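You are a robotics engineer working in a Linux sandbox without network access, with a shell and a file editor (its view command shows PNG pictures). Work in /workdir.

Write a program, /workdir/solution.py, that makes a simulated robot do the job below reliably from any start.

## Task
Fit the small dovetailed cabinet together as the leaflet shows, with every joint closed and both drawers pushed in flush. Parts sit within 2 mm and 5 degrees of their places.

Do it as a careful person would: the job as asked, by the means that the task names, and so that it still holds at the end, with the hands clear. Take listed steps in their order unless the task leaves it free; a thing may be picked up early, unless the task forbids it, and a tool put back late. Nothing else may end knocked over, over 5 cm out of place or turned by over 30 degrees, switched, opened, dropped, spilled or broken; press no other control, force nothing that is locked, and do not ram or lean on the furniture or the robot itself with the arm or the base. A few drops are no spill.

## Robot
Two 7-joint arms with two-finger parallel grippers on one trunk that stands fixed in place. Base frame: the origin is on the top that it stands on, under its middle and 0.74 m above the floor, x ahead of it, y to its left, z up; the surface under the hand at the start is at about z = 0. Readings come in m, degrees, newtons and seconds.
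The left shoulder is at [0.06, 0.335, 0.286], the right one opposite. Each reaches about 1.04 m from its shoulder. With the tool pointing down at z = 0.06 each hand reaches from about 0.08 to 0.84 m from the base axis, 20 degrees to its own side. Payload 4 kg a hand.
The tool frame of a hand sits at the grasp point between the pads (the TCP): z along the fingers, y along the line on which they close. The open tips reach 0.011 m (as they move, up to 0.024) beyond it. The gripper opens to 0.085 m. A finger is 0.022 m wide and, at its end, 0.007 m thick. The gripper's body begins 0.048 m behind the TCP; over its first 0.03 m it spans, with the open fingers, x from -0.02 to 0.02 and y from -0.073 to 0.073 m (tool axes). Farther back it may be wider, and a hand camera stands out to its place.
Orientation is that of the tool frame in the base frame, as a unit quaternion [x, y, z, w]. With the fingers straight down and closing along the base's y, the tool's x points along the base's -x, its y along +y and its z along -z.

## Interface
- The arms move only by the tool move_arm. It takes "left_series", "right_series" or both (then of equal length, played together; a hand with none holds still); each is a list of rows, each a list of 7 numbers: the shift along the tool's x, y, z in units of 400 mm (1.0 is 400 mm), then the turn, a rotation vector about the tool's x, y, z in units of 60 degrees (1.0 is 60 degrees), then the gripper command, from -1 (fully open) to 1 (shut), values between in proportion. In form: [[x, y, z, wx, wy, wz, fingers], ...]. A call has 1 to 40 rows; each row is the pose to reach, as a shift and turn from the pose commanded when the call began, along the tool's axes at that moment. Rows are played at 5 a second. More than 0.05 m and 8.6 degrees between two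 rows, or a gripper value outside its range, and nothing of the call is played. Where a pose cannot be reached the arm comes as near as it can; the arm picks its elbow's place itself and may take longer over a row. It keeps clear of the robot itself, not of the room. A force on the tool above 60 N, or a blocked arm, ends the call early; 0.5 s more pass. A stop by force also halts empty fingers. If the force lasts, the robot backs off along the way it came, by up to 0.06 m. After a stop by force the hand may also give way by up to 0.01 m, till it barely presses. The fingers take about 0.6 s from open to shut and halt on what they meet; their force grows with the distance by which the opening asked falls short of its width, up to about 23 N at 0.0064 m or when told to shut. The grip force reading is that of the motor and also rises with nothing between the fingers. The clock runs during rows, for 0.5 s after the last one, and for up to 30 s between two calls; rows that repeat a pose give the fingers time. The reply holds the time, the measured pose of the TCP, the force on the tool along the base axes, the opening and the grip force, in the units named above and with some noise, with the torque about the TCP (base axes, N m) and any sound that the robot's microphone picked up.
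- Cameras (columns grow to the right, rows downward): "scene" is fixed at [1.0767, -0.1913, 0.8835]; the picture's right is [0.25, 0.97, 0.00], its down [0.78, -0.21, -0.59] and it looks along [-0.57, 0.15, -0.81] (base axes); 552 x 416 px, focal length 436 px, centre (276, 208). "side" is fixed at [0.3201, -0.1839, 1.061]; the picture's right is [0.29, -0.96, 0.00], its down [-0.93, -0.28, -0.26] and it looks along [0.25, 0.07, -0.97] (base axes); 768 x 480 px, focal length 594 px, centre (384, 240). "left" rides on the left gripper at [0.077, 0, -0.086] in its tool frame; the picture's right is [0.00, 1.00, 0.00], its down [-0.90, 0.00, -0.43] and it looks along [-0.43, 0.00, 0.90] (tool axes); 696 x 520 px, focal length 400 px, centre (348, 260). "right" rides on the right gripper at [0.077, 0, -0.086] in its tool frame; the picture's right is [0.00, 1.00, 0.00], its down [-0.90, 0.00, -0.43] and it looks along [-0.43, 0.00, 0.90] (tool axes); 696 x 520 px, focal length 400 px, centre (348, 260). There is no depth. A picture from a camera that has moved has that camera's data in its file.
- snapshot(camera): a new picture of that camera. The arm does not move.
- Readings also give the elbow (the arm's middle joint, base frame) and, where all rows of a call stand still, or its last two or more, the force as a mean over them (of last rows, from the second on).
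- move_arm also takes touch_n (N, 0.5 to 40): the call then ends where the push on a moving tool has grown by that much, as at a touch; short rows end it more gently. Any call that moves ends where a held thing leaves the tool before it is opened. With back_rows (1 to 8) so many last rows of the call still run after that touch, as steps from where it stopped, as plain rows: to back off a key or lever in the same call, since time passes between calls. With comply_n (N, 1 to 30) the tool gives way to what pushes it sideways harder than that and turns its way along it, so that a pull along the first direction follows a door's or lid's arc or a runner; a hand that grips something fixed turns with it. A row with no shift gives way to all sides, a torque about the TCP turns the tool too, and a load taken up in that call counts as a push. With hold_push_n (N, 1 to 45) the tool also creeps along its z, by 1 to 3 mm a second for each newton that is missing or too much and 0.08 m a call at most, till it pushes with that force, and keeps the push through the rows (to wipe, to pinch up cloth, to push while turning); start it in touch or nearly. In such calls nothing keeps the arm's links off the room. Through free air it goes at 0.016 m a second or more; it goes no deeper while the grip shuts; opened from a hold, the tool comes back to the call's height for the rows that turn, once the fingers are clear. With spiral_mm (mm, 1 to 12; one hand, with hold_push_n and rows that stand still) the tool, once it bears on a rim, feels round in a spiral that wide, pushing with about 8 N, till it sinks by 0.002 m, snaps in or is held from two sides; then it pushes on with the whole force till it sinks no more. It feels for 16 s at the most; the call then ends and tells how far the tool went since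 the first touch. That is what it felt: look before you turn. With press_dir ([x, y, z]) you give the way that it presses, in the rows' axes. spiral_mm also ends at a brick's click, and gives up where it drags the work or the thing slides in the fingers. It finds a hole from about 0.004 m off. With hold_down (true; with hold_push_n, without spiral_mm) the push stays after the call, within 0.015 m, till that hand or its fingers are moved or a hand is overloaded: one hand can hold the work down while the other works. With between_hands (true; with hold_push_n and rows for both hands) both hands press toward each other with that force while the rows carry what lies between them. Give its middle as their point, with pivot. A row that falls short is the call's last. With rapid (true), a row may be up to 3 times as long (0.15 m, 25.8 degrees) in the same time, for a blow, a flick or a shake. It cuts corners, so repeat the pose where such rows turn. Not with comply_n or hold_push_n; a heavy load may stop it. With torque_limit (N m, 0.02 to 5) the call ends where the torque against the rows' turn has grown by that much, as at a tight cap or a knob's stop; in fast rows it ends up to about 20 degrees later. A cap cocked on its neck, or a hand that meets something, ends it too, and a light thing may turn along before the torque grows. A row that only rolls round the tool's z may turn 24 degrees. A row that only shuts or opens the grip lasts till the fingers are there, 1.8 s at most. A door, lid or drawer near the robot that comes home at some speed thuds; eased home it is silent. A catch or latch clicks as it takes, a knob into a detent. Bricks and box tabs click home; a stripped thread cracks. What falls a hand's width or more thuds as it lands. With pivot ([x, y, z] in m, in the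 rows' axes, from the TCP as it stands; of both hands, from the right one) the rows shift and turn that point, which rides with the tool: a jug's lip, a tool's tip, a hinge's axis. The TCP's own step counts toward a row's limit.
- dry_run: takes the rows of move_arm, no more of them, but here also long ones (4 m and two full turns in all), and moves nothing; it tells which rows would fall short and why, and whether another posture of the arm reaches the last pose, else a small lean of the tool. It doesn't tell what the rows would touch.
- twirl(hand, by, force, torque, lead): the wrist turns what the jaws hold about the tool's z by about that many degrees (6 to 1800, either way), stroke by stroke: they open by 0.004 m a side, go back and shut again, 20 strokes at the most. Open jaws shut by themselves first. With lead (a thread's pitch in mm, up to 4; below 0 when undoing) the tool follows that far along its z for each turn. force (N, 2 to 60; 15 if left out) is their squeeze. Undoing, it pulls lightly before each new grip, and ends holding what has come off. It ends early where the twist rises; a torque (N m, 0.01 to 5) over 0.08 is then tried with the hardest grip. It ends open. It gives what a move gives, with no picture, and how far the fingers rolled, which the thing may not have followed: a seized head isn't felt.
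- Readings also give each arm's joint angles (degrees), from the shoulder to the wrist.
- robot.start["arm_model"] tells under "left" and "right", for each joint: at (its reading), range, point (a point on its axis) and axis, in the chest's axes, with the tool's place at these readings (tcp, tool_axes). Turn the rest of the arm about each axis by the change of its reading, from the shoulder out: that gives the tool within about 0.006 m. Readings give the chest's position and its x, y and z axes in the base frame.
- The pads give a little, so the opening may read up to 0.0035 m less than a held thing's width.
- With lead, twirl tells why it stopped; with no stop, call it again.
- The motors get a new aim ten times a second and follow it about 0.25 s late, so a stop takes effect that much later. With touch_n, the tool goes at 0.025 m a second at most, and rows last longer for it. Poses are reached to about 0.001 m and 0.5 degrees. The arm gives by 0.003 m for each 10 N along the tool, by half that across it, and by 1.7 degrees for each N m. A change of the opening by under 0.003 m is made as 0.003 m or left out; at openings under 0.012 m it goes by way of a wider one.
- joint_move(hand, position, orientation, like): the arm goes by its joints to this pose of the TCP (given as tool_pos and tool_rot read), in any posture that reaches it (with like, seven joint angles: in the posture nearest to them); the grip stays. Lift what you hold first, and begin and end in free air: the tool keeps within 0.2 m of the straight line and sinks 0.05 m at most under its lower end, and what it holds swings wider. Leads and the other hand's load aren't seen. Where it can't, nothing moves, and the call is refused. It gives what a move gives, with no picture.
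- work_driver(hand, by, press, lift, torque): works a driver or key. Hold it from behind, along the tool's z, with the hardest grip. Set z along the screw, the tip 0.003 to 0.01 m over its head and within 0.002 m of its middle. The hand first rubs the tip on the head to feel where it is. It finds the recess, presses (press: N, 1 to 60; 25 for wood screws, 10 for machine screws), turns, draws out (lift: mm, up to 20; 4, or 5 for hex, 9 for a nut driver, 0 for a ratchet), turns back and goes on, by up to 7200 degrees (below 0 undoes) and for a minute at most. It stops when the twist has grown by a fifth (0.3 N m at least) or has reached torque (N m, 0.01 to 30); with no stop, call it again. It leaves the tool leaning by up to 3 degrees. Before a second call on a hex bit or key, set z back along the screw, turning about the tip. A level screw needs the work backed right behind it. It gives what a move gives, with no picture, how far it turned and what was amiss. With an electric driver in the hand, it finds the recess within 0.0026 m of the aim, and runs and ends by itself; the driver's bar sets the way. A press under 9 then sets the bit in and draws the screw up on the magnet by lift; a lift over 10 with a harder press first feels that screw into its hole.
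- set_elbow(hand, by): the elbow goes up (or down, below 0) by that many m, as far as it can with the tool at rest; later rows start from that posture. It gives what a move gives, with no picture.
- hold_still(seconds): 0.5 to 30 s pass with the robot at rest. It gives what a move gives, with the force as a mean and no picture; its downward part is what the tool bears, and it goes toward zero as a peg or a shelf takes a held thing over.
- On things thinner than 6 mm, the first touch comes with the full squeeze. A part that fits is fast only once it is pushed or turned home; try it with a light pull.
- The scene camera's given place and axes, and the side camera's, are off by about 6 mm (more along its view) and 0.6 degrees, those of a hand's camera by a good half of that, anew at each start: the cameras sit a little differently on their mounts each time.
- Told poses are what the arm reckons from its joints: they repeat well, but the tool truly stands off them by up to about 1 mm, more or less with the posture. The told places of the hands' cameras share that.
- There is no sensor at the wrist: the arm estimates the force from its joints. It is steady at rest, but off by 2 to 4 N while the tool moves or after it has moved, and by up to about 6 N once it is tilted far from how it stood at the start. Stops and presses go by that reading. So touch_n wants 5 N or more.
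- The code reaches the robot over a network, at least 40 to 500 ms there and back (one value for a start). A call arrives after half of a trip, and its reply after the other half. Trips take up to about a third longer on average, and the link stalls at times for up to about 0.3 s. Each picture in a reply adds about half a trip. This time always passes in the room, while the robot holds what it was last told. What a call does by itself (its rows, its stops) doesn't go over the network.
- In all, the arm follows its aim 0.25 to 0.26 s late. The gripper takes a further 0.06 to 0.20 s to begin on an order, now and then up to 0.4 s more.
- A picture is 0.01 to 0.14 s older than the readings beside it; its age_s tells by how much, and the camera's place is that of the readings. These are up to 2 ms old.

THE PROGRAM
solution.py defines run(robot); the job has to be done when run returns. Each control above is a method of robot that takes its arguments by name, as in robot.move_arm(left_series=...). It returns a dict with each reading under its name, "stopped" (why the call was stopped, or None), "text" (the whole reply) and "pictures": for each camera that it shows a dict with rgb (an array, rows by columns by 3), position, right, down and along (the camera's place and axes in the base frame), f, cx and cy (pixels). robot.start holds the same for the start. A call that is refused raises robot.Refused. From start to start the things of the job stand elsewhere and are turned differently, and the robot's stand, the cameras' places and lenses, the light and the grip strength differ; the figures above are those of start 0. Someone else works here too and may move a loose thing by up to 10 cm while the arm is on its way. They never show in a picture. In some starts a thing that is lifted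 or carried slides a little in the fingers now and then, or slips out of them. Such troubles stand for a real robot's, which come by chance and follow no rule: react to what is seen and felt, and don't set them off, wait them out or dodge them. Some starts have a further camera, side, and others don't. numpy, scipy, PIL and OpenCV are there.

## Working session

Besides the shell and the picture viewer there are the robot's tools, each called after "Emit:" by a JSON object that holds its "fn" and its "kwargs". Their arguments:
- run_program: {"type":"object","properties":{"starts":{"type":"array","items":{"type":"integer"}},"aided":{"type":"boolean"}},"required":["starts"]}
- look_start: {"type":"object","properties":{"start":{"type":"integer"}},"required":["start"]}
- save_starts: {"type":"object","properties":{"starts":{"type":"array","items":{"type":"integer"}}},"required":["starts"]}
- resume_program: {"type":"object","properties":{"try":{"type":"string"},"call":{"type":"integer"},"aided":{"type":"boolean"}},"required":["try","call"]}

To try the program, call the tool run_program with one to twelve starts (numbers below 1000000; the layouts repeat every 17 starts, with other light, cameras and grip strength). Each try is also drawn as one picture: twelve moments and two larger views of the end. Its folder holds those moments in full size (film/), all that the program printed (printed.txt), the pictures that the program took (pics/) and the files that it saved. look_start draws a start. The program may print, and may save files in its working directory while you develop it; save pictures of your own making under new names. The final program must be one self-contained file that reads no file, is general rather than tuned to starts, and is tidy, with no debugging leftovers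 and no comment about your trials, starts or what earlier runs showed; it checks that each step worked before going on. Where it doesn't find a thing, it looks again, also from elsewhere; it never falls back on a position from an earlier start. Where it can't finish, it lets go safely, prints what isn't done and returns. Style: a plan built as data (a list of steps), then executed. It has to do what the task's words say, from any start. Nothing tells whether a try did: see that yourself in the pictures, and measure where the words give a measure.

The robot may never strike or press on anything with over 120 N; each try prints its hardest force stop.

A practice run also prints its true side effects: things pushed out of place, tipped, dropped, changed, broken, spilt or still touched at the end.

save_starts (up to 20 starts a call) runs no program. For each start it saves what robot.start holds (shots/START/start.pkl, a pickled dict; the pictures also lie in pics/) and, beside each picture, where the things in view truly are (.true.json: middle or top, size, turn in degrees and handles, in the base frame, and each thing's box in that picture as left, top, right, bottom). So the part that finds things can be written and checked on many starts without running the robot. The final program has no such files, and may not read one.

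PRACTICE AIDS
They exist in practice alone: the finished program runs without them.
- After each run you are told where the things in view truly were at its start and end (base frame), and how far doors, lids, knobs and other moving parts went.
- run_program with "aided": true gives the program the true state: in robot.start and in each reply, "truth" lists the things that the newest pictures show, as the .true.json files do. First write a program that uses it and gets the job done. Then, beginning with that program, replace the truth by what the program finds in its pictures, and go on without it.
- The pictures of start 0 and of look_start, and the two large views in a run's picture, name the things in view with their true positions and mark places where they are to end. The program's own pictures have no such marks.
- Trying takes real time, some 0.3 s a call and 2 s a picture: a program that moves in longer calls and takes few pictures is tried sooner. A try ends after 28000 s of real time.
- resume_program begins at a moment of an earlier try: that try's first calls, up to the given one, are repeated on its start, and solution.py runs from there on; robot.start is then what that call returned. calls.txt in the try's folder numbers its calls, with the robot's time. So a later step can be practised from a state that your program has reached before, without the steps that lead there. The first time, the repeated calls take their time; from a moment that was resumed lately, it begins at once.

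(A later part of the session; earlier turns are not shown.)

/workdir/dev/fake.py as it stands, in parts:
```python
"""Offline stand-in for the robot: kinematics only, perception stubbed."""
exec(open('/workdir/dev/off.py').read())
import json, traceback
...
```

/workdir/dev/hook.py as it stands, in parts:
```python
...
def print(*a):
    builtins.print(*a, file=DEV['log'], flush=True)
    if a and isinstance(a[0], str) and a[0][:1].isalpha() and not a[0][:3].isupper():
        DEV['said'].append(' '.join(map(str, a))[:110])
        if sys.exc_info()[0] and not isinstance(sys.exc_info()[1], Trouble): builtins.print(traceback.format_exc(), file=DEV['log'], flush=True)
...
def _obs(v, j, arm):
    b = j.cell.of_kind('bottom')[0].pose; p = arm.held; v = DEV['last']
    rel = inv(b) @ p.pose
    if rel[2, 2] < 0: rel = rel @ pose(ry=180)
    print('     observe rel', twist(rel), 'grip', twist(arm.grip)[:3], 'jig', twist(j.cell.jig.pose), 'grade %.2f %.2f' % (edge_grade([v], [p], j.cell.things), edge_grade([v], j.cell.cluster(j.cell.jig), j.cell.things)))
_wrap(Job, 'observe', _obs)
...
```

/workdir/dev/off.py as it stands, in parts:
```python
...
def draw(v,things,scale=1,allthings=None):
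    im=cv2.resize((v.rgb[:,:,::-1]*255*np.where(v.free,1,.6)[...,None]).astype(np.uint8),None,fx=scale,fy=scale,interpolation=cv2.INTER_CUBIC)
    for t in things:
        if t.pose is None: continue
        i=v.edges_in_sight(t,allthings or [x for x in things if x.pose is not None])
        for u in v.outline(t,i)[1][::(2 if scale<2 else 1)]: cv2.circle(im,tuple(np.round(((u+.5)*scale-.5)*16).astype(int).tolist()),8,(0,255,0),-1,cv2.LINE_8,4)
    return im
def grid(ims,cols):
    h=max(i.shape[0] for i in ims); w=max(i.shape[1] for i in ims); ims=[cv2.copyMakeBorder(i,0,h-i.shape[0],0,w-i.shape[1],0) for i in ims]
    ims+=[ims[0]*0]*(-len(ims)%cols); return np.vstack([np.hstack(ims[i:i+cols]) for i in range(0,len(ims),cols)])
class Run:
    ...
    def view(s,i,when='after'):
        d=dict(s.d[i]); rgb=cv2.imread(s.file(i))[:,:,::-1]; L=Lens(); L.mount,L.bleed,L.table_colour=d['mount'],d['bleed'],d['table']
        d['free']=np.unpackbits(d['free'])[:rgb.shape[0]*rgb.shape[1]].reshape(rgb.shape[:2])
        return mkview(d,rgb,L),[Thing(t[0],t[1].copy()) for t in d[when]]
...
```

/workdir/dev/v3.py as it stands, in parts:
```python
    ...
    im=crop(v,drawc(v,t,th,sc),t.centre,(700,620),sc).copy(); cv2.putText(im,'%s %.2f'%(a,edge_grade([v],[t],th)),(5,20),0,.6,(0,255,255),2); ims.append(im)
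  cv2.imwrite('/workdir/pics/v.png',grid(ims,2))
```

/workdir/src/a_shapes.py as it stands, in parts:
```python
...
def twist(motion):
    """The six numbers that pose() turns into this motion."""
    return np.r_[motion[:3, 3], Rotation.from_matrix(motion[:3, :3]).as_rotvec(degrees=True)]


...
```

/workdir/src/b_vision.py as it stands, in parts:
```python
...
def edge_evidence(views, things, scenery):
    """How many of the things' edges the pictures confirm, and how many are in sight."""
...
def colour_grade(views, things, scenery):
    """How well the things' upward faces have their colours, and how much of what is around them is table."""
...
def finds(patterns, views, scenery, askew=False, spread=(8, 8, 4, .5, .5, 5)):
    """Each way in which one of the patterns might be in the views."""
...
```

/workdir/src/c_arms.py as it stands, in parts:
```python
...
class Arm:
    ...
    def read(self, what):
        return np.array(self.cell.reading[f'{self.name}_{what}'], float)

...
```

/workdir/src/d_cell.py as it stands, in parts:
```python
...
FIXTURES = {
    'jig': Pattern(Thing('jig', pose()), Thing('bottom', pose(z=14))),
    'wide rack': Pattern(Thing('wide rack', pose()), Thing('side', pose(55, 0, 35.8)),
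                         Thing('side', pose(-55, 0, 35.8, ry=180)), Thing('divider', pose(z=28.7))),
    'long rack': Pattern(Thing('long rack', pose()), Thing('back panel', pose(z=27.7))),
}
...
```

```bash
cd /workdir/runs; for s in 44; do grep -v "^  #" 016_start$s/log.txt | cut -c1-220 | head -90; done
```

```text
CWD /workdir/runs/016_start44
===== find_jig 
===== find_leaflet 
===== find_parts 
     hunt 0.80 [ 2.82 -1.   -0.24]
     hunt 0.74 [-3.5  -0.13 -0.1 ]
     hunt 0.67 [ 0.93 -0.36 -0.18]
LENS right [-0.42 -3.3   3.63  0.05  0.27  0.14] -0.1 jig [294.95 -30.08   0.     0.    -0.   -90.16] bottom [ 0.03  0.   14.    0.   -0.   -0.01]
FOUND [('jig', [295.0, -30.0, 0.0], -90), ('leaflet', [605.0, -46.0, 1.0], -91), ('wide rack', [216.0, 201.0, -0.0], 90), ('long rack', [368.0, 200.0, -0.0], -90), ('top', [392.0, -114.0, 7.0], -96), ('drawer', [305.0, -
===== fit ('side',)
PICK side right cost 48 w 60 open 80 lean 0 grip [ 0. -0. 26.] at [216. 256.  36.] 
     measure side [215.17 254.86  35.79  -0.15  -0.05  89.79] grade 0.84
     measure side [215.28 254.77  36.01  -0.1    0.02  89.87] grade 0.79
     observe rel [65.8   0.08 52.83  0.    0.09  0.26] grip [ 0.18  0.17 25.31] jig [294.66 -30.16   0.36   0.09  -0.02 -90.11] grade 0.81 0.88
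     hunt 0.79 [ 0.07 -0.06 -0.05]
     observe rel [65.02 -0.96 37.54  0.05  0.14  0.18] grip [ 0.21  0.17 25.27] jig [295.06 -30.33   0.51   0.02   0.   -90.1 ] grade 0.79 0.84
     hunt 0.78 [ 0.17 -0.15 -0.12]
     observe rel [65.    0.32 31.24  0.    0.07  0.11] grip [ 0.21  0.16 25.27] jig [294.76 -30.29   0.27   0.08   0.01 -90.08] grade 0.79 0.81
     lag 0.4
     hunt 0.76 [ 0.28 -0.12 -0.32]
     observe rel [65.65 -0.12 25.07  0.06 -0.07  0.03] grip [ 0.14  0.18 25.29] jig [294.92 -30.4    0.6    0.02   0.03 -90.07] grade 0.76 0.81
     lag 0.2
SEATED side [ 0.27 -0.02  0.1   0.11  0.05  0.  ] 0.8
===== fit ('side',)
PICK side right cost 49 w 60 open 80 lean 0 grip [ 0. -0. 26.] at [215. 145.  36.] 
     measure side [ 215.13  145.1    35.88 -126.93  127.57   -0.07] grade 0.70
     measure side [ 215.2   144.77   35.9  -126.89  127.53   -0.16] grade 0.69
     hunt 0.72 [-0.02  0.02  0.01]
     observe rel [-65.9   -0.21  52.79   0.32   0.16  -0.  ] grip [-0.35  0.14 26.05] jig [294.78 -30.57   0.22   0.07  -0.06 -90.1 ] grade 0.72 0.86
     hunt 0.73 [-0.01  0.    0.02]
     observe rel [-64.51  -0.11  37.62   0.37   0.1   -0.03] grip [-0.3   0.13 25.99] jig [294.63 -30.31   0.41   0.01   0.03 -90.11] grade 0.73 0.75
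     hunt 0.71 [ 0.02 -0.02 -0.  ]
     observe rel [-65.21  -0.41  31.37   0.48   0.14   0.17] grip [-0.28  0.14 25.96] jig [294.79 -30.25   0.42  -0.08   0.14 -90.24] grade 0.71 0.81
     lag 0.7
     hunt 0.68 [ 0.08 -0.06 -0.09]
     observe rel [-65.35  -0.03  25.02   0.33   0.11   0.14] grip [-0.27  0.13 25.96] jig [294.41 -30.32   0.28  -0.08   0.05 -90.21] grade 0.68 0.81
     lag 0.3
SEATED side [-0.18  0.22  0.43  0.16  0.22  0.1 ] 0.74
===== fit ('back panel',)
PICK back panel right cost 25 w 4 open 24 lean 0 grip [ 0.  0. 22.] at [368. 200.  27.] 
     measure back panel [366.74 199.78  28.     0.07   0.03 -90.26] grade 0.79
     measure back panel [366.9  199.8   28.06   0.05  -0.04 -90.16] grade 0.79
     hunt 0.79 [-0.07  0.42  0.05]
     observe rel [ 0.73 21.54 83.06  0.09 -0.22 -0.49] grip [ 0.04  0.17 20.98] jig [294.85 -30.27   0.22   0.08  -0.02 -90.2 ] grade 0.78 0.85
     observe rel [-0.04 21.98 68.09  0.1  -0.21 -0.46] grip [ 0.03  0.23 20.99] jig [294.83 -30.66   0.37   0.02  -0.05 -90.17] grade 0.80 0.86
     observe rel [-0.16 22.06 64.57  0.39  0.05 -0.4 ] grip [ 0.04  0.27 20.98] jig [294.75 -30.38   0.3   -0.28  -0.1  -90.14] grade 0.81 0.83
     lag 3.3
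     observe rel [ 0.02 21.88 67.46  0.07 -0.21 -0.33] grip [ 0.03  0.25 20.99] jig [294.65 -30.39   0.07   0.06  -0.07 -90.17] grade 0.81 0.85
     observe rel [ 0.16 22.06 64.85  0.4   0.46 -0.47] grip [ 0.04  0.26 20.98] jig [294.81 -30.63   0.21  -0.62  -0.34 -90.08] grade 0.81 0.79
     lag 4.0
     observe rel [-0.28 22.19 67.51  0.01 -0.2  -0.41] grip [ 0.03  0.22 20.99] jig [294.86 -30.45   0.42   0.09  -0.13 -90.14] grade 0.81 0.84
     observe rel [-0.42 22.21 64.58  0.3   0.06  0.16] grip [ 0.04  0.27 20.98] jig [294.54 -30.51   0.41  -0.21  -0.14 -90.13] grade 0.81 0.84
     lag 3.3
     observe rel [-0.22 22.1  68.21 -0.01 -0.21  0.15] grip [ 0.03  0.23 20.98] jig [294.85 -30.41   0.32   0.12  -0.13 -90.13] grade 0.80 0.85
     observe rel [ 0.53 21.31 65.25  0.57  0.9   0.02] grip [ 0.03  0.27 20.98] jig [294.69 -30.51  -0.41  -1.1   -0.53 -90.06] grade 0.82 0.79
     lag 4.9
     observe rel [-0.45 21.57 67.36 -0.01 -0.26  0.07] grip [ 0.03  0.22 20.98] jig [294.78 -30.46   0.44   0.14  -0.11 -90.13] grade 0.81 0.85
     observe rel [ 0.3  21.97 64.67  0.65  0.19  0.11] grip [ 0.03  0.27 20.98] jig [294.81 -30.34   0.27  -0.26  -0.21 -90.12] grade 0.81 0.84
     lag 3.5
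     observe rel [ 0.01 22.12 67.29  0.25  0.12  0.09] grip [ 0.03  0.24 20.98] jig [294.76 -30.38   0.59   0.16  -0.15 -90.12] grade 0.81 0.85
     observe rel [-0.67 21.68 64.88  0.78  0.66 -0.01] grip [ 0.03  0.27 20.97] jig [294.82 -30.61   0.03  -0.82  -0.38 -90.06] grade 0.81 0.80
     lag 4.3
     observe rel [-0.47 21.38 68.54  0.24  0.16  0.1 ] grip [ 0.03  0.24 20.97] jig [294.54 -30.39   0.06   0.13  -0.19 -90.14] grade 0.80 0.83
     observe rel [-0.02 22.36 64.74  0.77  0.47  0.05] grip [ 0.03  0.28 20.98] jig [294.62 -30.14   0.27  -0.66  -0.24 -90.08] grade 0.81 0.82
     lag 3.9
     observe rel [-0.08 22.38 67.21  0.2   0.09  0.11] grip [ 0.03  0.24 20.98] jig [294.71 -30.63   0.55   0.21  -0.15 -90.15] grade 0.80 0.84
     observe rel [-0.36 20.88 64.61  0.58  0.18  0.11] grip [ 0.04  0.27 20.96] jig [294.83 -30.43   0.18  -0.25  -0.23 -90.08] grade 0.82 0.83
     lag 3.5
     observe rel [-0.5  20.82 68.18  0.26  0.12  0.1 ] grip [ 0.04  0.23 20.98] jig [294.73 -30.48   0.44   0.16  -0.12 -90.14] grade 0.81 0.84
     observe rel [ 0.9  21.21 64.89  0.74  0.48  0.11] grip [ 0.05  0.26 20.96] jig [294.59 -30.48   0.12  -0.59  -0.28 -90.14] grade 0.81 0.80
     lag 4.1
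     observe rel [ 0.57 21.29 67.78  0.21  0.14  0.13] grip [ 0.05  0.24 20.97] jig [294.79 -30.46   0.32   0.17  -0.18 -90.14] grade 0.81 0.86
     observe rel [-0.94 22.41 64.65  0.72  0.48  0.06] grip [ 0.05  0.27 20.98] jig [294.8  -30.39   0.4   -0.56  -0.28 -90.1 ] grade 0.81 0.80
     lag 3.9
     observe rel [-0.89 22.3  68.1   0.21  0.14  0.1 ] grip [ 0.04  0.24 20.98] jig [294.81 -30.49   0.29   0.17  -0.19 -90.16] grade 0.81 0.82
     observe rel [ 0.12 21.55 64.74  0.66  0.44  0.02] grip [ 0.04  0.28 20.96] jig [294.76 -30.52  -0.03  -0.49  -0.32 -90.07] grade 0.81 0.82
     lag 3.9
Trouble: the back panel does not go in.
===== fit ('back panel',)
PUTDOWN right [ 420.   -360.     19.85    0.      0.    180.  ]
     measure back panel [ 419.66 -360.21   20.01    0.06    0.03 -179.91] grade 0.80
     measure top [ 391.95 -114.65    5.32    0.06    0.01  -95.51] grade 0.88
     measure drawer [ 304.44 -246.22   20.45    0.02   -0.11  145.9 ] grade 0.84
     measure drawer [ 182.73 -261.08   19.75    0.     -0.04  113.92] grade 0.86
     measure handle [163.01 -91.22  14.5    0.     0.   -28.98] grade 0.90
PICK back panel right cost 32 w 4 open 24 lean 0 grip [ 0. -0. 22.] at [ 420. -360.   20.] 
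     measure back panel [ 419.96 -360.25   19.92   -0.02    0.04  179.98] grade 0.81
     measure back panel [ 419.51 -360.26   19.91    0.01    0.   -179.87] grade 0.83
     hunt 0.77 [ 0.17 -1.03 -0.02]
     observe rel [-0.76 22.54 82.67 -0.07 -0.88 -0.14] grip [ 0.24  0.2  21.63] jig [294.71 -30.23   0.35   0.19  -0.18 -90.13] grade 0.78 0.84
```

View /workdir/runs/016_start44/film.png

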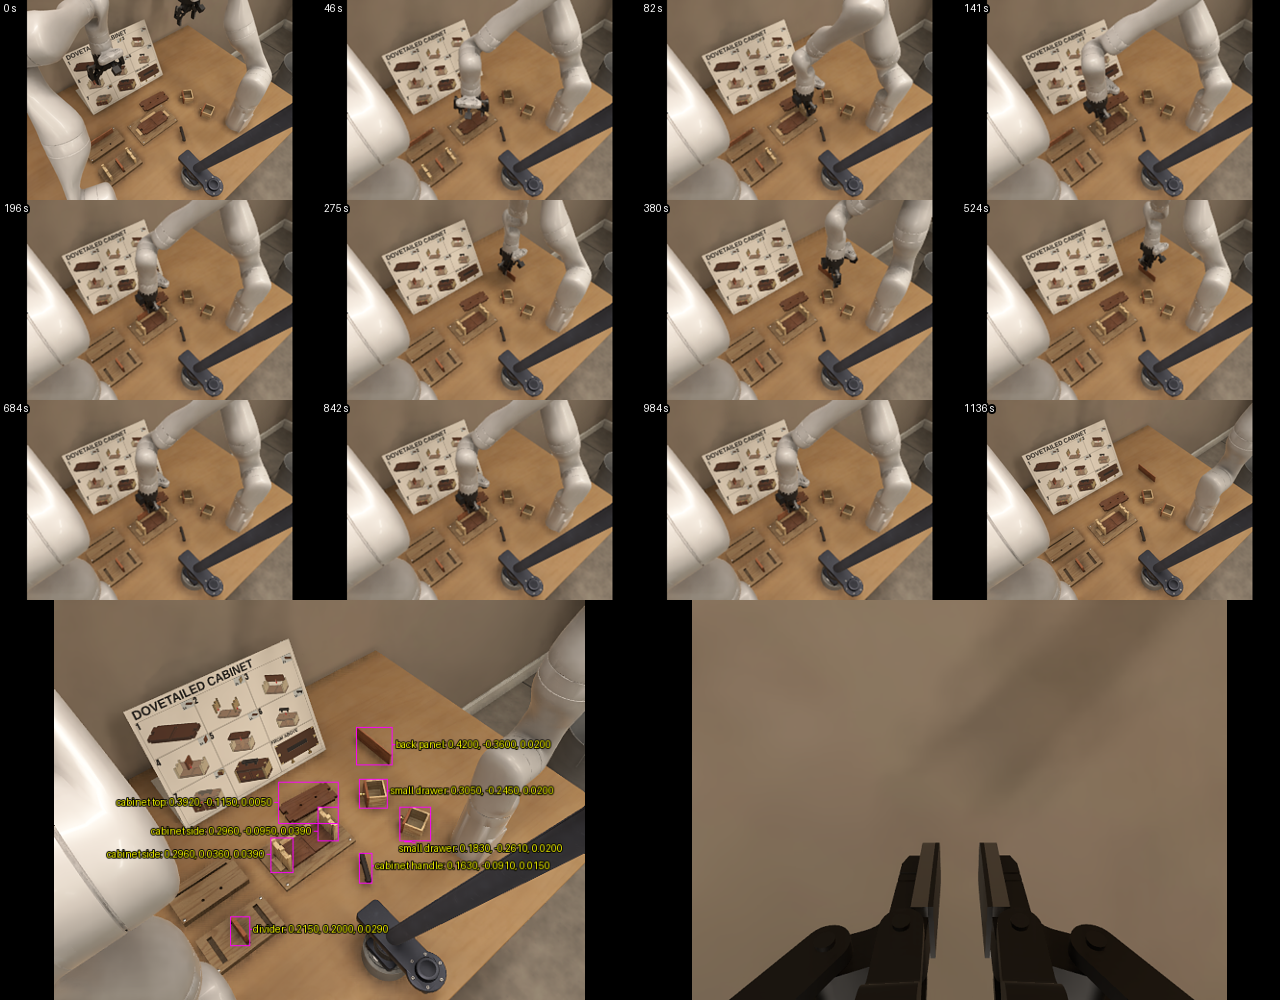

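```bash
cd /workdir; grep -n "look\|lag\|PICK\|SEATED" runs/016_start44/log.txt | sed -n 1,50p | cut -c1-100; sed -n '/back panel right cost 25/,/lag 4.9/p' runs/016_start44/log.txt | grep "#" | cut -c1-200
```

```text
7:  #5 r look 0 
11:  #8 r look 1 
16:  #12 r look 2 
20:  #15 r look 3 
25:  #19 r look 4 
30:PICK side right cost 48 w 60 open 80 lean 0 grip [ 0. -0. 26.] at [216. 256.  36.] 
33:  #22 r look 5 
37:  #25 r look 6 
43:  #30 r look 7 
47:  #33 r look 8 
52:  #36 r look 9 
55:     lag 0.4
57:  #38 r look 10 
60:     lag 0.2
65:  #43 r look 11 
66:SEATED side [ 0.27 -0.02  0.1   0.11  0.05  0.  ] 0.8
68:PICK side right cost 49 w 60 open 80 lean 0 grip [ 0. -0. 26.] at [215. 145.  36.] 
72:  #47 r look 12 
76:  #50 r look 13 
82:  #55 r look 14 
87:  #58 r look 15 
92:  #61 r look 16 
95:     lag 0.7
97:  #63 r look 17 
100:     lag 0.3
105:  #68 r look 18 
106:SEATED side [-0.18  0.22  0.43  0.16  0.22  0.1 ] 0.74
108:PICK back panel right cost 25 w 4 open 24 lean 0 grip [ 0.  0. 22.] at [368. 200.  27.] 
111:  #71 r look 19 
115:  #74 r look 20 
121:  #79 r look 21 
126:  #82 r look 22 
130:  #85 r look 23 
132:     lag 3.3
134:  #87 r look 24 
138:  #90 r look 25 
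140:     lag 4.0
142:  #92 r look 26 
146:  #95 r look 27 
148:     lag 3.3
150:  #97 r look 28 
154:  #100 r look 29 
156:     lag 4.9
158:  #102 r look 30 
162:  #105 r look 31 
164:     lag 3.5
166:  #107 r look 32 
170:  #110 r look 33 
172:     lag 4.3
174:  #112 r look 34 
  #69 r move_  [295.4  35.3 130. ] F [-0.1 -0.6 -0.3] w 24.0 t 141   
  #70 r joint  [368.9 200.5 114.1] q [  60.   51.    2.   63.   -2.   66. -149.] dq 2 w 24.0 t 144   
  #71 r look 19 
  #72 r move_ {'touch_n': 9} [366.8 199.3  84.3] F [-0.2 -1.6  0.6] w 24.0 t 146   
  #73 r move_ {'touch_n': 9} [366.9 199.5  49.9] F [0.3 0.  0.8] w 24.0 t 149   
  #74 r look 20 
  #75 r move_  [366.6 199.5  49. ] F [ 0.4 -0.4  0.1] w 4.0 t 151   
  #76 r move_  [366.5 199.5 114.8] F [-1.  -0.3 -1.6] w 4.0 t 154   
  #77 r joint  [365.8  99.8 141.4] q [  54.   37.    0.   87.    0.   54. -145.] dq 1 w 4.0 t 156   
  #78 r joint  [316.8 -30.7 118.3] q [  50.   26.    1.  112.   -0.   41. -139.] dq 1 w 4.0 t 158   
  #79 r look 21 
  #80 r move_ {'touch_n': 9} [317.6 -29.7 118.3] F [-0.9 -0.3  0. ] w 4.0 t 160   
  #81 r move_ {'touch_n': 9} [317.4 -30.  103.8] F [-0.4 -0.8 -0.1] w 4.0 t 162   
  #82 r look 22 
  #83 r move_  [317.5 -29.9 103.9] F [-0.6 -0.9 -0.1] w 4.0 t 163   
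  #84 r move_ {'touch_n': 9} [317.7 -29.7 100. ] F [-1.1 -0.5  6.2] w 4.0 t 165   
  #85 r look 23 
  #86 r move_  [317.5 -30.1 103.1] F [-0.5  0.8 -0.5] w 4.0 t 167   
  #87 r look 24 
  #88 r move_  [317.4 -30.1 103.1] F [-0.5  0.8 -0.3] w 4.0 t 168   
  #89 r move_ {'touch_n': 9} [317.5 -29.3  99.7] F [-0.9 -0.5  6.2] w 4.0 t 170   
  #90 r look 25 
  #91 r move_  [317.5 -29.7 103.2] F [-1.3 -0.2 -0.2] w 4.0 t 172   
  #92 r look 26 
  #93 r move_  [317.4 -29.8 103. ] F [-1.  -0.6  0.2] w 4.0 t 174   
  #94 r move_ {'touch_n': 9} [317.8 -29.4 100. ] F [-0.7 -0.5  6.8] w 4.0 t 176   
  #95 r look 27 
  #96 r move_  [317.4 -29.9 103.5] F [-0.4 -1.4  0.3] w 4.0 t 177   
  #97 r look 28 
  #98 r move_  [317.4 -29.9 103.5] F [-0.6 -1.3  0.2] w 4.0 t 179   
  #99 r move_ {'touch_n': 9} [317.1 -29.2  99.8] F [-2.2 -1.7  6.3] w 4.0 t 181   
  #100 r look 29 
```

```bash
cd /workdir; cat > dev/v4.py <<'EOF'
# raw + overlay crops: RUN idx,idx scale box
exec(open('/workdir/dev/off.py').read())
R=Run(sys.argv[1]); idx=[int(a) for a in sys.argv[2].split(',')]; sc=float(sys.argv[3])
box=[int(a) for a in sys.argv[4].split(',')] if len(sys.argv)>4 else (0,0,696,520)
ims=[]
for i in idx:
    v,th=R.view(i)
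    for t in ([],th):
        im=draw(v,t,sc); im=im[int(box[1]*sc):int(box[3]*sc),int(box[0]*sc):int(box[2]*sc)].copy(); cv2.putText(im,str(i),(5,20),0,.7,(0,255,255),2); ims.append(im)
cv2.imwrite('/workdir/pics/v.png',grid(ims,int(sys.argv[5]) if len(sys.argv)>5 else 2))
EOF
python3 dev/v4.py 016_start44 23 2.5 70,130,630,430 1
```

```text
(no output)
```

View /workdir/pics/v.png

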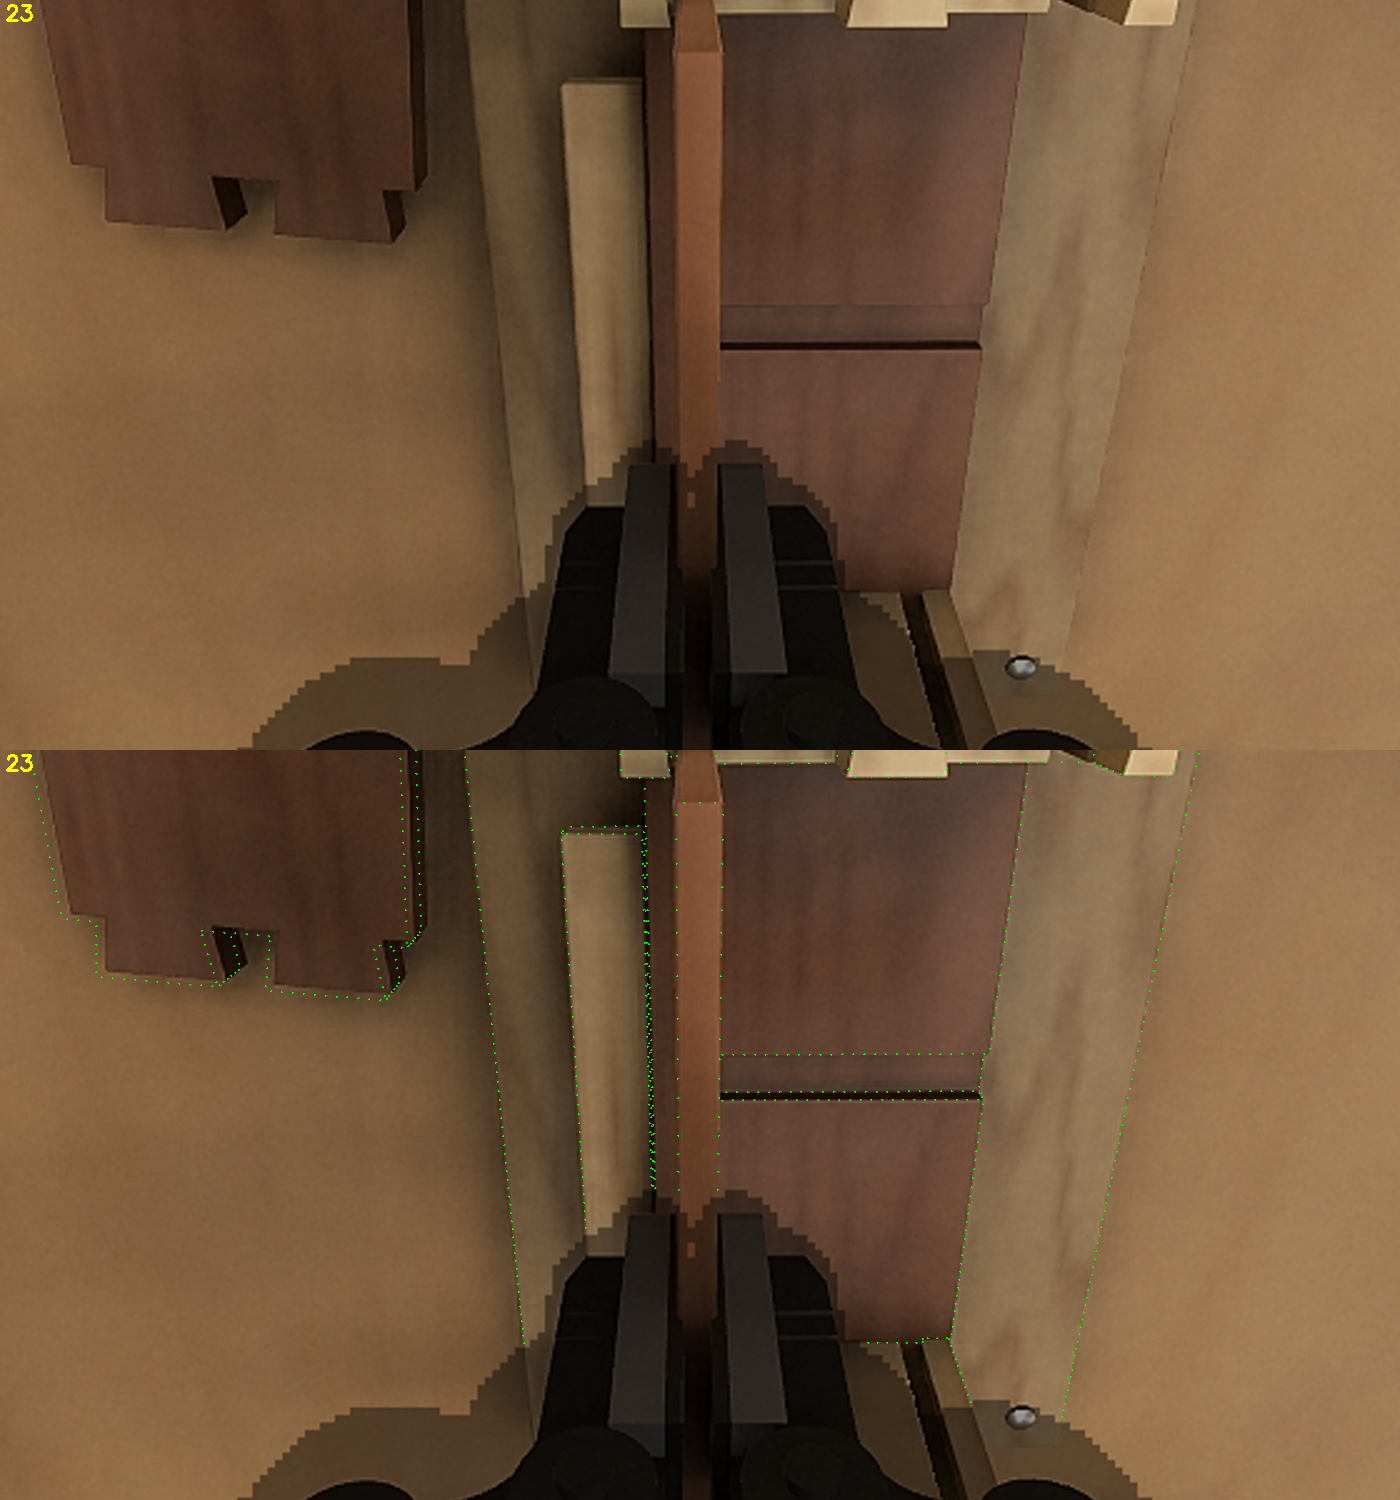

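```bash
cd /workdir/runs; grep -h "FOUND" 016_*/log.txt | cut -c1-260; for s in 48; do grep -v "^  #\|observe\|hunt\|lag" 016_start$s/log.txt | cut -c1-220 | head -60; grep STOP 016_start$s/log.txt | grep -v touch | cut -c1-250| head; done
```

```text
FOUND [('jig', [346.0, 70.0, 0.0], -90), ('leaflet', [668.0, 41.0, -1.0], -93), ('wide rack', [265.0, 300.0, 0.0], -90), ('long rack', [418.0, 301.0, -1.0], -90), ('top', [237.0, -146.0, 5.0], 18), ('drawer', [461.0, 19.0, 19.0], 80), ('drawer', [198.0, -11.0,
FOUND [('jig', [295.0, -30.0, 0.0], -90), ('leaflet', [605.0, -46.0, 1.0], -91), ('wide rack', [216.0, 201.0, -0.0], 90), ('long rack', [368.0, 200.0, -0.0], -90), ('top', [392.0, -114.0, 7.0], -96), ('drawer', [305.0, -246.0, 19.0], 146), ('drawer', [183.0, -
FOUND [('jig', [295.0, 70.0, -0.0], -90), ('leaflet', [630.0, 159.0, 9.0], -89), ('wide rack', [214.0, 300.0, 1.0], -90), ('long rack', [366.0, 300.0, 1.0], -90), ('top', [344.0, -210.0, 4.0], -169), ('drawer', [193.0, -99.0, 19.0], -53), ('drawer', [123.0, 9.
FOUND [('jig', [580.0, -5.0, 0.0], 0), ('leaflet', [626.0, 320.0, -0.0], 1), ('wide rack', [350.0, -85.0, 1.0], 0), ('long rack', [350.0, 67.0, -0.0], 0), ('top', [650.0, -143.0, 4.0], 14), ('drawer', [601.0, 135.0, 21.0], -157), ('drawer', [825.0, -177.0, 19.
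REFOUND top [ 680.35 -189.84    5.03    0.3     0.19    8.91] False
REFOUND drawer [ 651.48  118.01   19.47 -178.79   17.53   -0.24] False
FOUND [('jig', [295.0, 119.0, 0.0], -90), ('leaflet', [578.0, 33.0, -2.0], -91), ('wide rack', [213.0, 350.0, 0.0], -90), ('long rack', [366.0, 351.0, -1.0], -90), ('top', [130.0, 62.0, 5.0], -75), ('drawer', [401.0, 123.0, 19.0], 67), ('drawer', [231.0, -207.
FOUND [('jig', [245.0, -32.0, -0.0], 89), ('leaflet', [546.0, -77.0, 2.0], -98), ('wide rack', [165.0, 200.0, -0.0], -91), ('long rack', [316.0, 197.0, -0.0], -92), ('top', [114.0, -128.0, 7.0], -120), ('drawer', [333.0, -223.0, 20.0], 98), ('drawer', [179.0, 
REFOUND side [144.71 253.62  46.95 -44.67 -43.16  80.78] True
REFOUND side [403.87 234.4   29.25 128.85 125.68  -0.31] False
REFOUND back panel [316.06 198.43  28.89   3.88  -4.34 -90.72] True
REFOUND divider [395.99 182.2   22.4   -0.26  -0.03  80.65] False
FOUND [('jig', [245.0, -29.0, -0.0], -90), ('leaflet', [562.0, 0.0, 7.0], -87), ('wide rack', [165.0, 202.0, 1.0], -90), ('long rack', [317.0, 201.0, 0.0], -90), ('drawer', [344.0, 53.0, 19.0], 98), ('drawer', [110.0, 50.0, 21.0], 96), ('handle', [394.0, 162.0
FOUND [('jig', [530.0, 45.0, -0.0], 0), ('leaflet', [585.0, 360.0, 1.0], 3), ('wide rack', [300.0, -34.0, 1.0], 0), ('long rack', [301.0, 118.0, -1.0], 0), ('drawer', [639.0, -88.0, 21.0], 141), ('top', [632.0, 144.0, 5.0], 161), ('handle', [198.0, 71.0, 15.0]
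REFOUND top [596.06  63.99  68.87  -8.46  -8.98  80.11] True
FOUND [('jig', [580.0, -5.0, 0.0], 1), ('leaflet', [697.0, 285.0, -0.0], -12), ('wide rack', [352.0, -84.0, 0.0], 1), ('long rack', [350.0, 68.0, -0.0], 1), ('drawer', [717.0, 27.0, 21.0], 79), ('drawer', [551.0, 91.0, 20.0], 12), ('top', [940.0, -63.0, 7.0], 
REFOUND top [ 804.11 -178.16    5.08   -0.04   -0.17  -40.76] False
FOUND [('jig', [345.0, 70.0, -0.0], -91), ('leaflet', [646.0, 32.0, 0.0], -100), ('long rack', [420.0, 299.0, -0.0], -90), ('top', [318.0, -148.0, 7.0], -1), ('drawer', [180.0, -218.0, 21.0], -56), ('drawer', [242.0, -318.0, 23.0], -127), ('handle', [431.0, 17
REFOUND top [ 372.05 -178.91    4.82   -0.06    0.02   -0.35] False
REFOUND handle [342.12  70.35  76.48   0.1   -0.4  -92.38] True
CWD /workdir/runs/016_start48
===== find_jig 
===== find_leaflet 
===== find_parts 
LENS right [ 1.26  0.9  -3.91  0.17 -0.41  0.6 ] 0.11 jig [244.8  -31.85  -0.    -0.     0.    89.18] bottom [ 0.01 -0.13 14.    0.    0.    0.03]
FOUND [('jig', [245.0, -32.0, -0.0], 89), ('leaflet', [546.0, -77.0, 2.0], -98), ('wide rack', [165.0, 200.0, -0.0], -91), ('long rack', [316.0, 197.0, -0.0], -92), ('top', [114.0, -128.0, 7.0], -120), ('drawer', [333.0,
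===== fit ('side',)
PICK side right cost 48 w 60 open 80 lean 0 grip [-0.  0. 26.] at [165. 145.  35.] 
     measure side [165.89 143.42  35.83   0.01  -0.06 -90.81] grade 0.87
     measure side [165.9  143.49  36.18   0.04  -0.17 -90.75] grade 0.84
SEATED side [-0.05  0.12  0.02  0.21  0.25 -0.11] 0.83
===== fit ('side',)
PICK side right cost 58 w 60 open 80 lean 0 grip [ 0.  0. 26.] at [167. 254.  36.] 
     measure side [166.31 253.57  35.47 128.08 126.36   0.01] grade 0.87
     measure side [165.93 253.69  36.08 128.06 126.35   0.1 ] grade 0.84
Trouble: the side slipped out of the right hand.
===== fit ('side',)
     measure side [ 166.57  252.83   35.98 -128.14 -126.32   -0.05] grade 0.23
     measure side [ 166.46  252.56   35.75 -127.99 -126.28   -0.18] grade 0.19
REFOUND side [144.71 253.62  46.95 -44.67 -43.16  80.78] True
     measure back panel [317.6  195.97  26.82  -0.1   -0.02 -90.91] grade 0.87
     measure top [ 117.69 -129.49    5.42    0.01   -0.06 -119.61] grade 0.83
     measure drawer [ 337.11 -220.83   20.15    0.04    0.04   97.95] grade 0.80
     measure drawer [ 183.6  -267.55   20.44   -0.11   -0.12  -97.14] grade 0.83
     measure handle [ 86.89 -96.4   14.74  -0.01   0.02  66.49] grade 0.86
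Trouble: the right arm will not go on.
===== fit ('side',)
     measure side [145.68 253.77  46.66 -46.45 -45.02  79.85] grade 0.92
     measure top [ 117.57 -129.44    5.13   -0.03   -0.01 -119.73] grade 0.83
     measure drawer [ 336.93 -221.03   20.24   -0.      0.05   97.78] grade 0.76
     measure drawer [ 183.57 -267.15   20.46   -0.05   -0.04  -97.15] grade 0.81
     measure handle [ 86.85 -96.58  14.75  -0.01   0.02  66.52] grade 0.86
Trouble: the right arm will not go on.
===== fit ('side',)
     measure side [145.09 253.22  46.13 -44.46 -43.15  80.76] grade 0.86
     measure top [ 117.17 -129.72    5.1    -0.02   -0.04 -119.62] grade 0.85
     measure drawer [ 336.82 -220.77   20.08   -0.06    0.06   97.92] grade 0.79
     measure drawer [ 183.59 -267.35   20.33   -0.1    -0.14  -97.09] grade 0.83
     measure handle [ 86.95 -96.43  14.73  -0.01   0.02  66.52] grade 0.87
Trouble: the right arm will not go on.
===== fit ('side',)
     measure side [145.64 253.85  47.16 -46.2  -44.91  80.45] grade 0.82
     measure top [ 117.48 -129.14    5.53   -0.18   -0.15 -119.68] grade 0.86
     measure drawer [ 337.28 -221.06   20.19    0.06    0.03   97.81] grade 0.76
     measure drawer [ 183.67 -266.97   20.59   -0.04   -0.03  -97.19] grade 0.81
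     measure handle [ 87.17 -96.29  14.73  -0.01   0.02  66.54] grade 0.85
     measure side [144.62 253.52  47.03 -44.49 -43.    80.9 ] grade 0.87
     measure side [144.58 253.83  47.31 -44.49 -43.03  80.87] grade 0.84
ORIENT side {}
PICK side right cost 57 w 10 open 30 lean 30 grip [-12.   0.  39.] at [145. 254.  47.] DETOUR
     measure side [144.76 253.69  47.07 -44.75 -42.8   81.  ] grade 0.95
     measure side [144.85 254.01  47.18 -44.58 -43.02  80.94] grade 0.92
PUTDOWN right [ 720. -240.   30.  -90.    0.    0.]
Trouble: the right arm was stopped on its way: stopped (right hand): the force on the tool passed its limit at 60 N (the readings are from after the stop); the commanded pose is now the measured one.
===== fit ('side',)
PUTDOWN right [480.   240.    30.   -69.28 -69.28  69.28]
     measure side [475.25 236.12  29.97 -69.9  -68.32  68.32] grade 0.04
     measure side [480.11 236.82  29.95 -68.22 -70.92  70.91] grade 0.01
REFOUND side [403.87 234.4   29.25 128.85 125.68  -0.31] False
     measure top [ 117.61 -129.15    5.61   -0.13   -0.23 -119.67] grade 0.88
  #73 r move_  [166.4 253.5 126.7] F [ 0.4  0.6 -1.3] w 46.0 t 162 STOP stopped in row 10 (right hand): the held thing left the tool; the commanded pose is now the measured one  
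  #112 r joint  [ 83.4 -76.  146.1] q [ 78.   6.  -7. 136.   1.  34.   5.] dq 82 w 85.1 t 271 STOP REFUSED  
  #113 r joint  [ 97.5 105.7 192.2] q [ 77.  23.  -3. 102.  -8.  54.  46.] dq 41 w 85.1 t 274 STOP REFUSED  
  #114 r joint  [106.8 184.9 212.8] q [ 77.  31.  -1.  84. -12.  63.  66.] dq 20 w 85.1 t 276 STOP REFUSED  
  #115 r joint  [111.4 219.9 222.8] q [ 75.  35.  -4.  75. -12.  68.  75.] dq 12 w 85.1 t 277 STOP REFUSED  
  #115 r joint  [111.4 219.9 222.8] q [ 75.  35.  -4.  75. -12.  68.  75.] dq 7 w 85.1 t 277 STOP REFUSED  
  #138 r joint  [113.8 116.5 182.8] q [ 50.  31. -39.  98.  10.  54.  44.] dq 54 w 85.1 t 320 STOP REFUSED  
  #139 r joint  [136.1 194.1 178.3] q [ 56.  41. -33.  80.   8.  64.  70.] dq 27 w 85.1 t 323 STOP REFUSED  
  #140 r joint  [147.  227.3 169.4] q [ 59.  46. -29.  70.   7.  68.  84.] dq 14 w 85.1 t 324 STOP REFUSED  
  #141 r joint  [152.5 241.9 164.1] q [ 61.  48. -26.  66.   5.  71.  91.] dq 6 w 85.1 t 326 STOP REFUSED  
```

View /workdir/runs/016_start48/film.png

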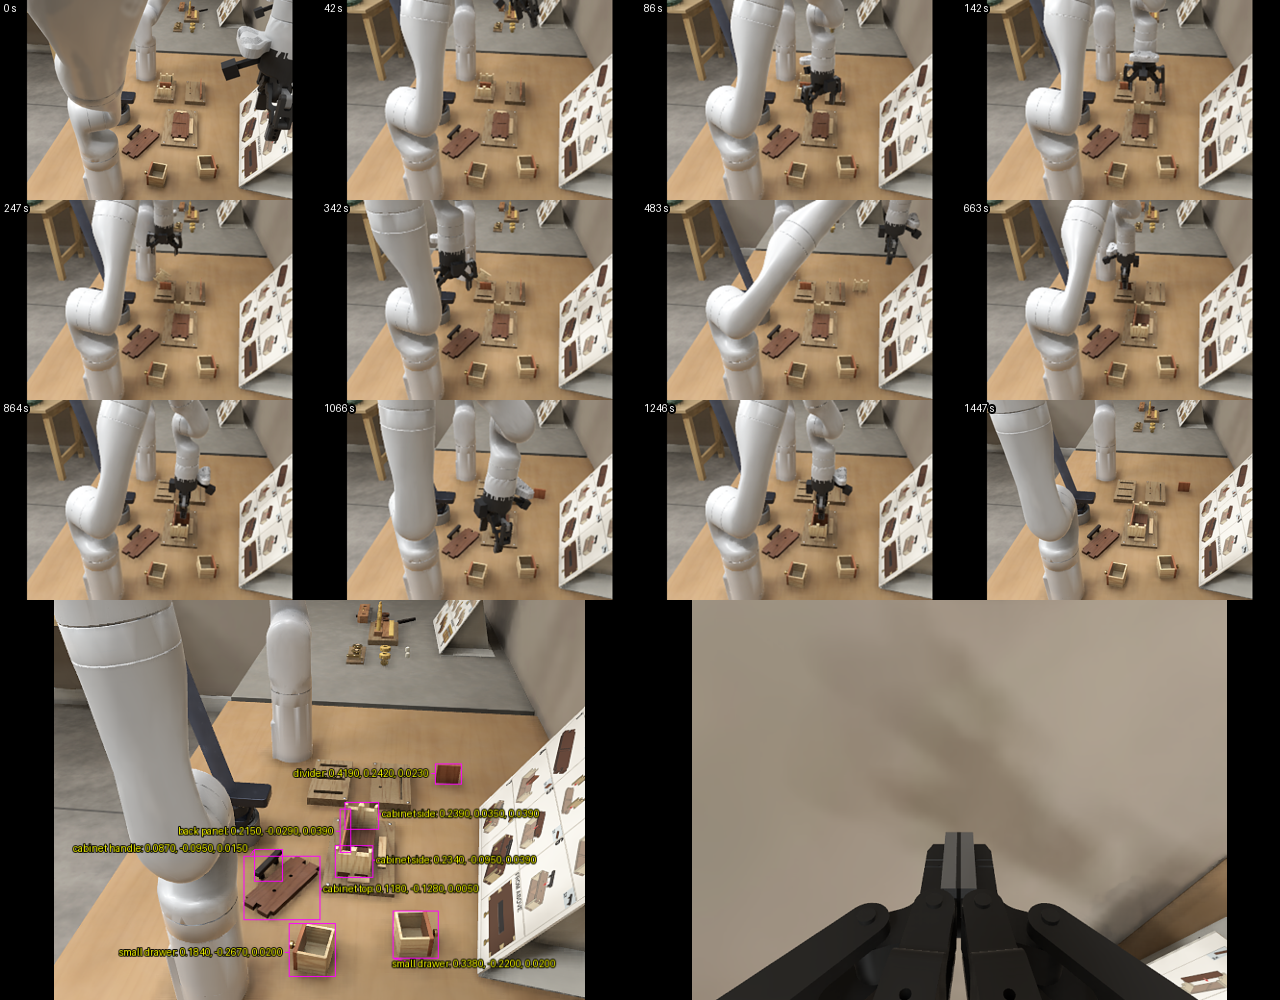

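```bash
cd /workdir; cat > dev/r4.py <<'EOF'
exec(open('/workdir/dev/off.py').read())
R=Run(sys.argv[1]); v,th=R.view(int(sys.argv[2])); v.lens.mount=np.eye(4); v.lens.table_colour=None
for f in finds([FIXTURES[sys.argv[3]]],[v],[]):
    print('%.2f %.2f'%(f.support,f.grade),twist(f.things[0].pose),np.round(edge_evidence([v],f.things,[]),1),np.round(colour_grade([v],f.things,[]),2))
EOF
python3 dev/r4.py 016_start48 0 jig; python3 dev/v4.py 016_start48 0,1 1; grep -n "look" runs/016_start48/log.txt | head -8
```

```text
-15.55 0.00 [245.59 -30.66  -4.93   0.03   0.06 -90.1 ] [32.5 38.9] [0.85 0.8 ]
-15.54 0.00 [245.64 -30.72  -5.27   0.02   0.06 -90.1 ] [32.5 38.9] [0.85 0.8 ]
-15.85 0.00 [245.74 -30.64  -4.9    0.09   0.01  89.9 ] [29.6 39.6] [0.83 0.8 ]
-15.85 0.00 [245.77 -30.7   -5.26   0.12   0.05  89.9 ] [29.5 39.6] [0.83 0.79]
-15.54 0.00 [245.57 -44.04  -4.95   0.02   0.05 -90.14] [17.5 38.9] [0.76 0.78]
0.72 0.42 [245.22 -41.36  -2.2   -0.23  -0.16 -90.14] [16.7 40. ] [0.77 0.77]
1.63 0.44 [245.6  -16.32  -2.27   0.1    0.08  90.01] [18.  40.9] [0.75 0.79]
-15.85 0.00 [245.73 -30.66  -5.02   0.16   0.09  89.9 ] [29.5 39.6] [0.83 0.8 ]
2.71 0.47 [245.18 -16.26  -2.31  -0.05   0.06 -90.03] [18.8 40.1] [0.77 0.79]
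-15.54 0.00 [245.6  -30.67  -5.05  -0.02   0.11 -90.1 ] [32.5 38.9] [0.85 0.8 ]
7:  #5 r look 0 
10:  #8 r look 1 
14:  #12 r look 2 
17:  #15 r look 3 
20:  #18 r look 4 
23:  #21 r look 5 
27:  #25 r look 6 
31:  #28 r look 7 
```

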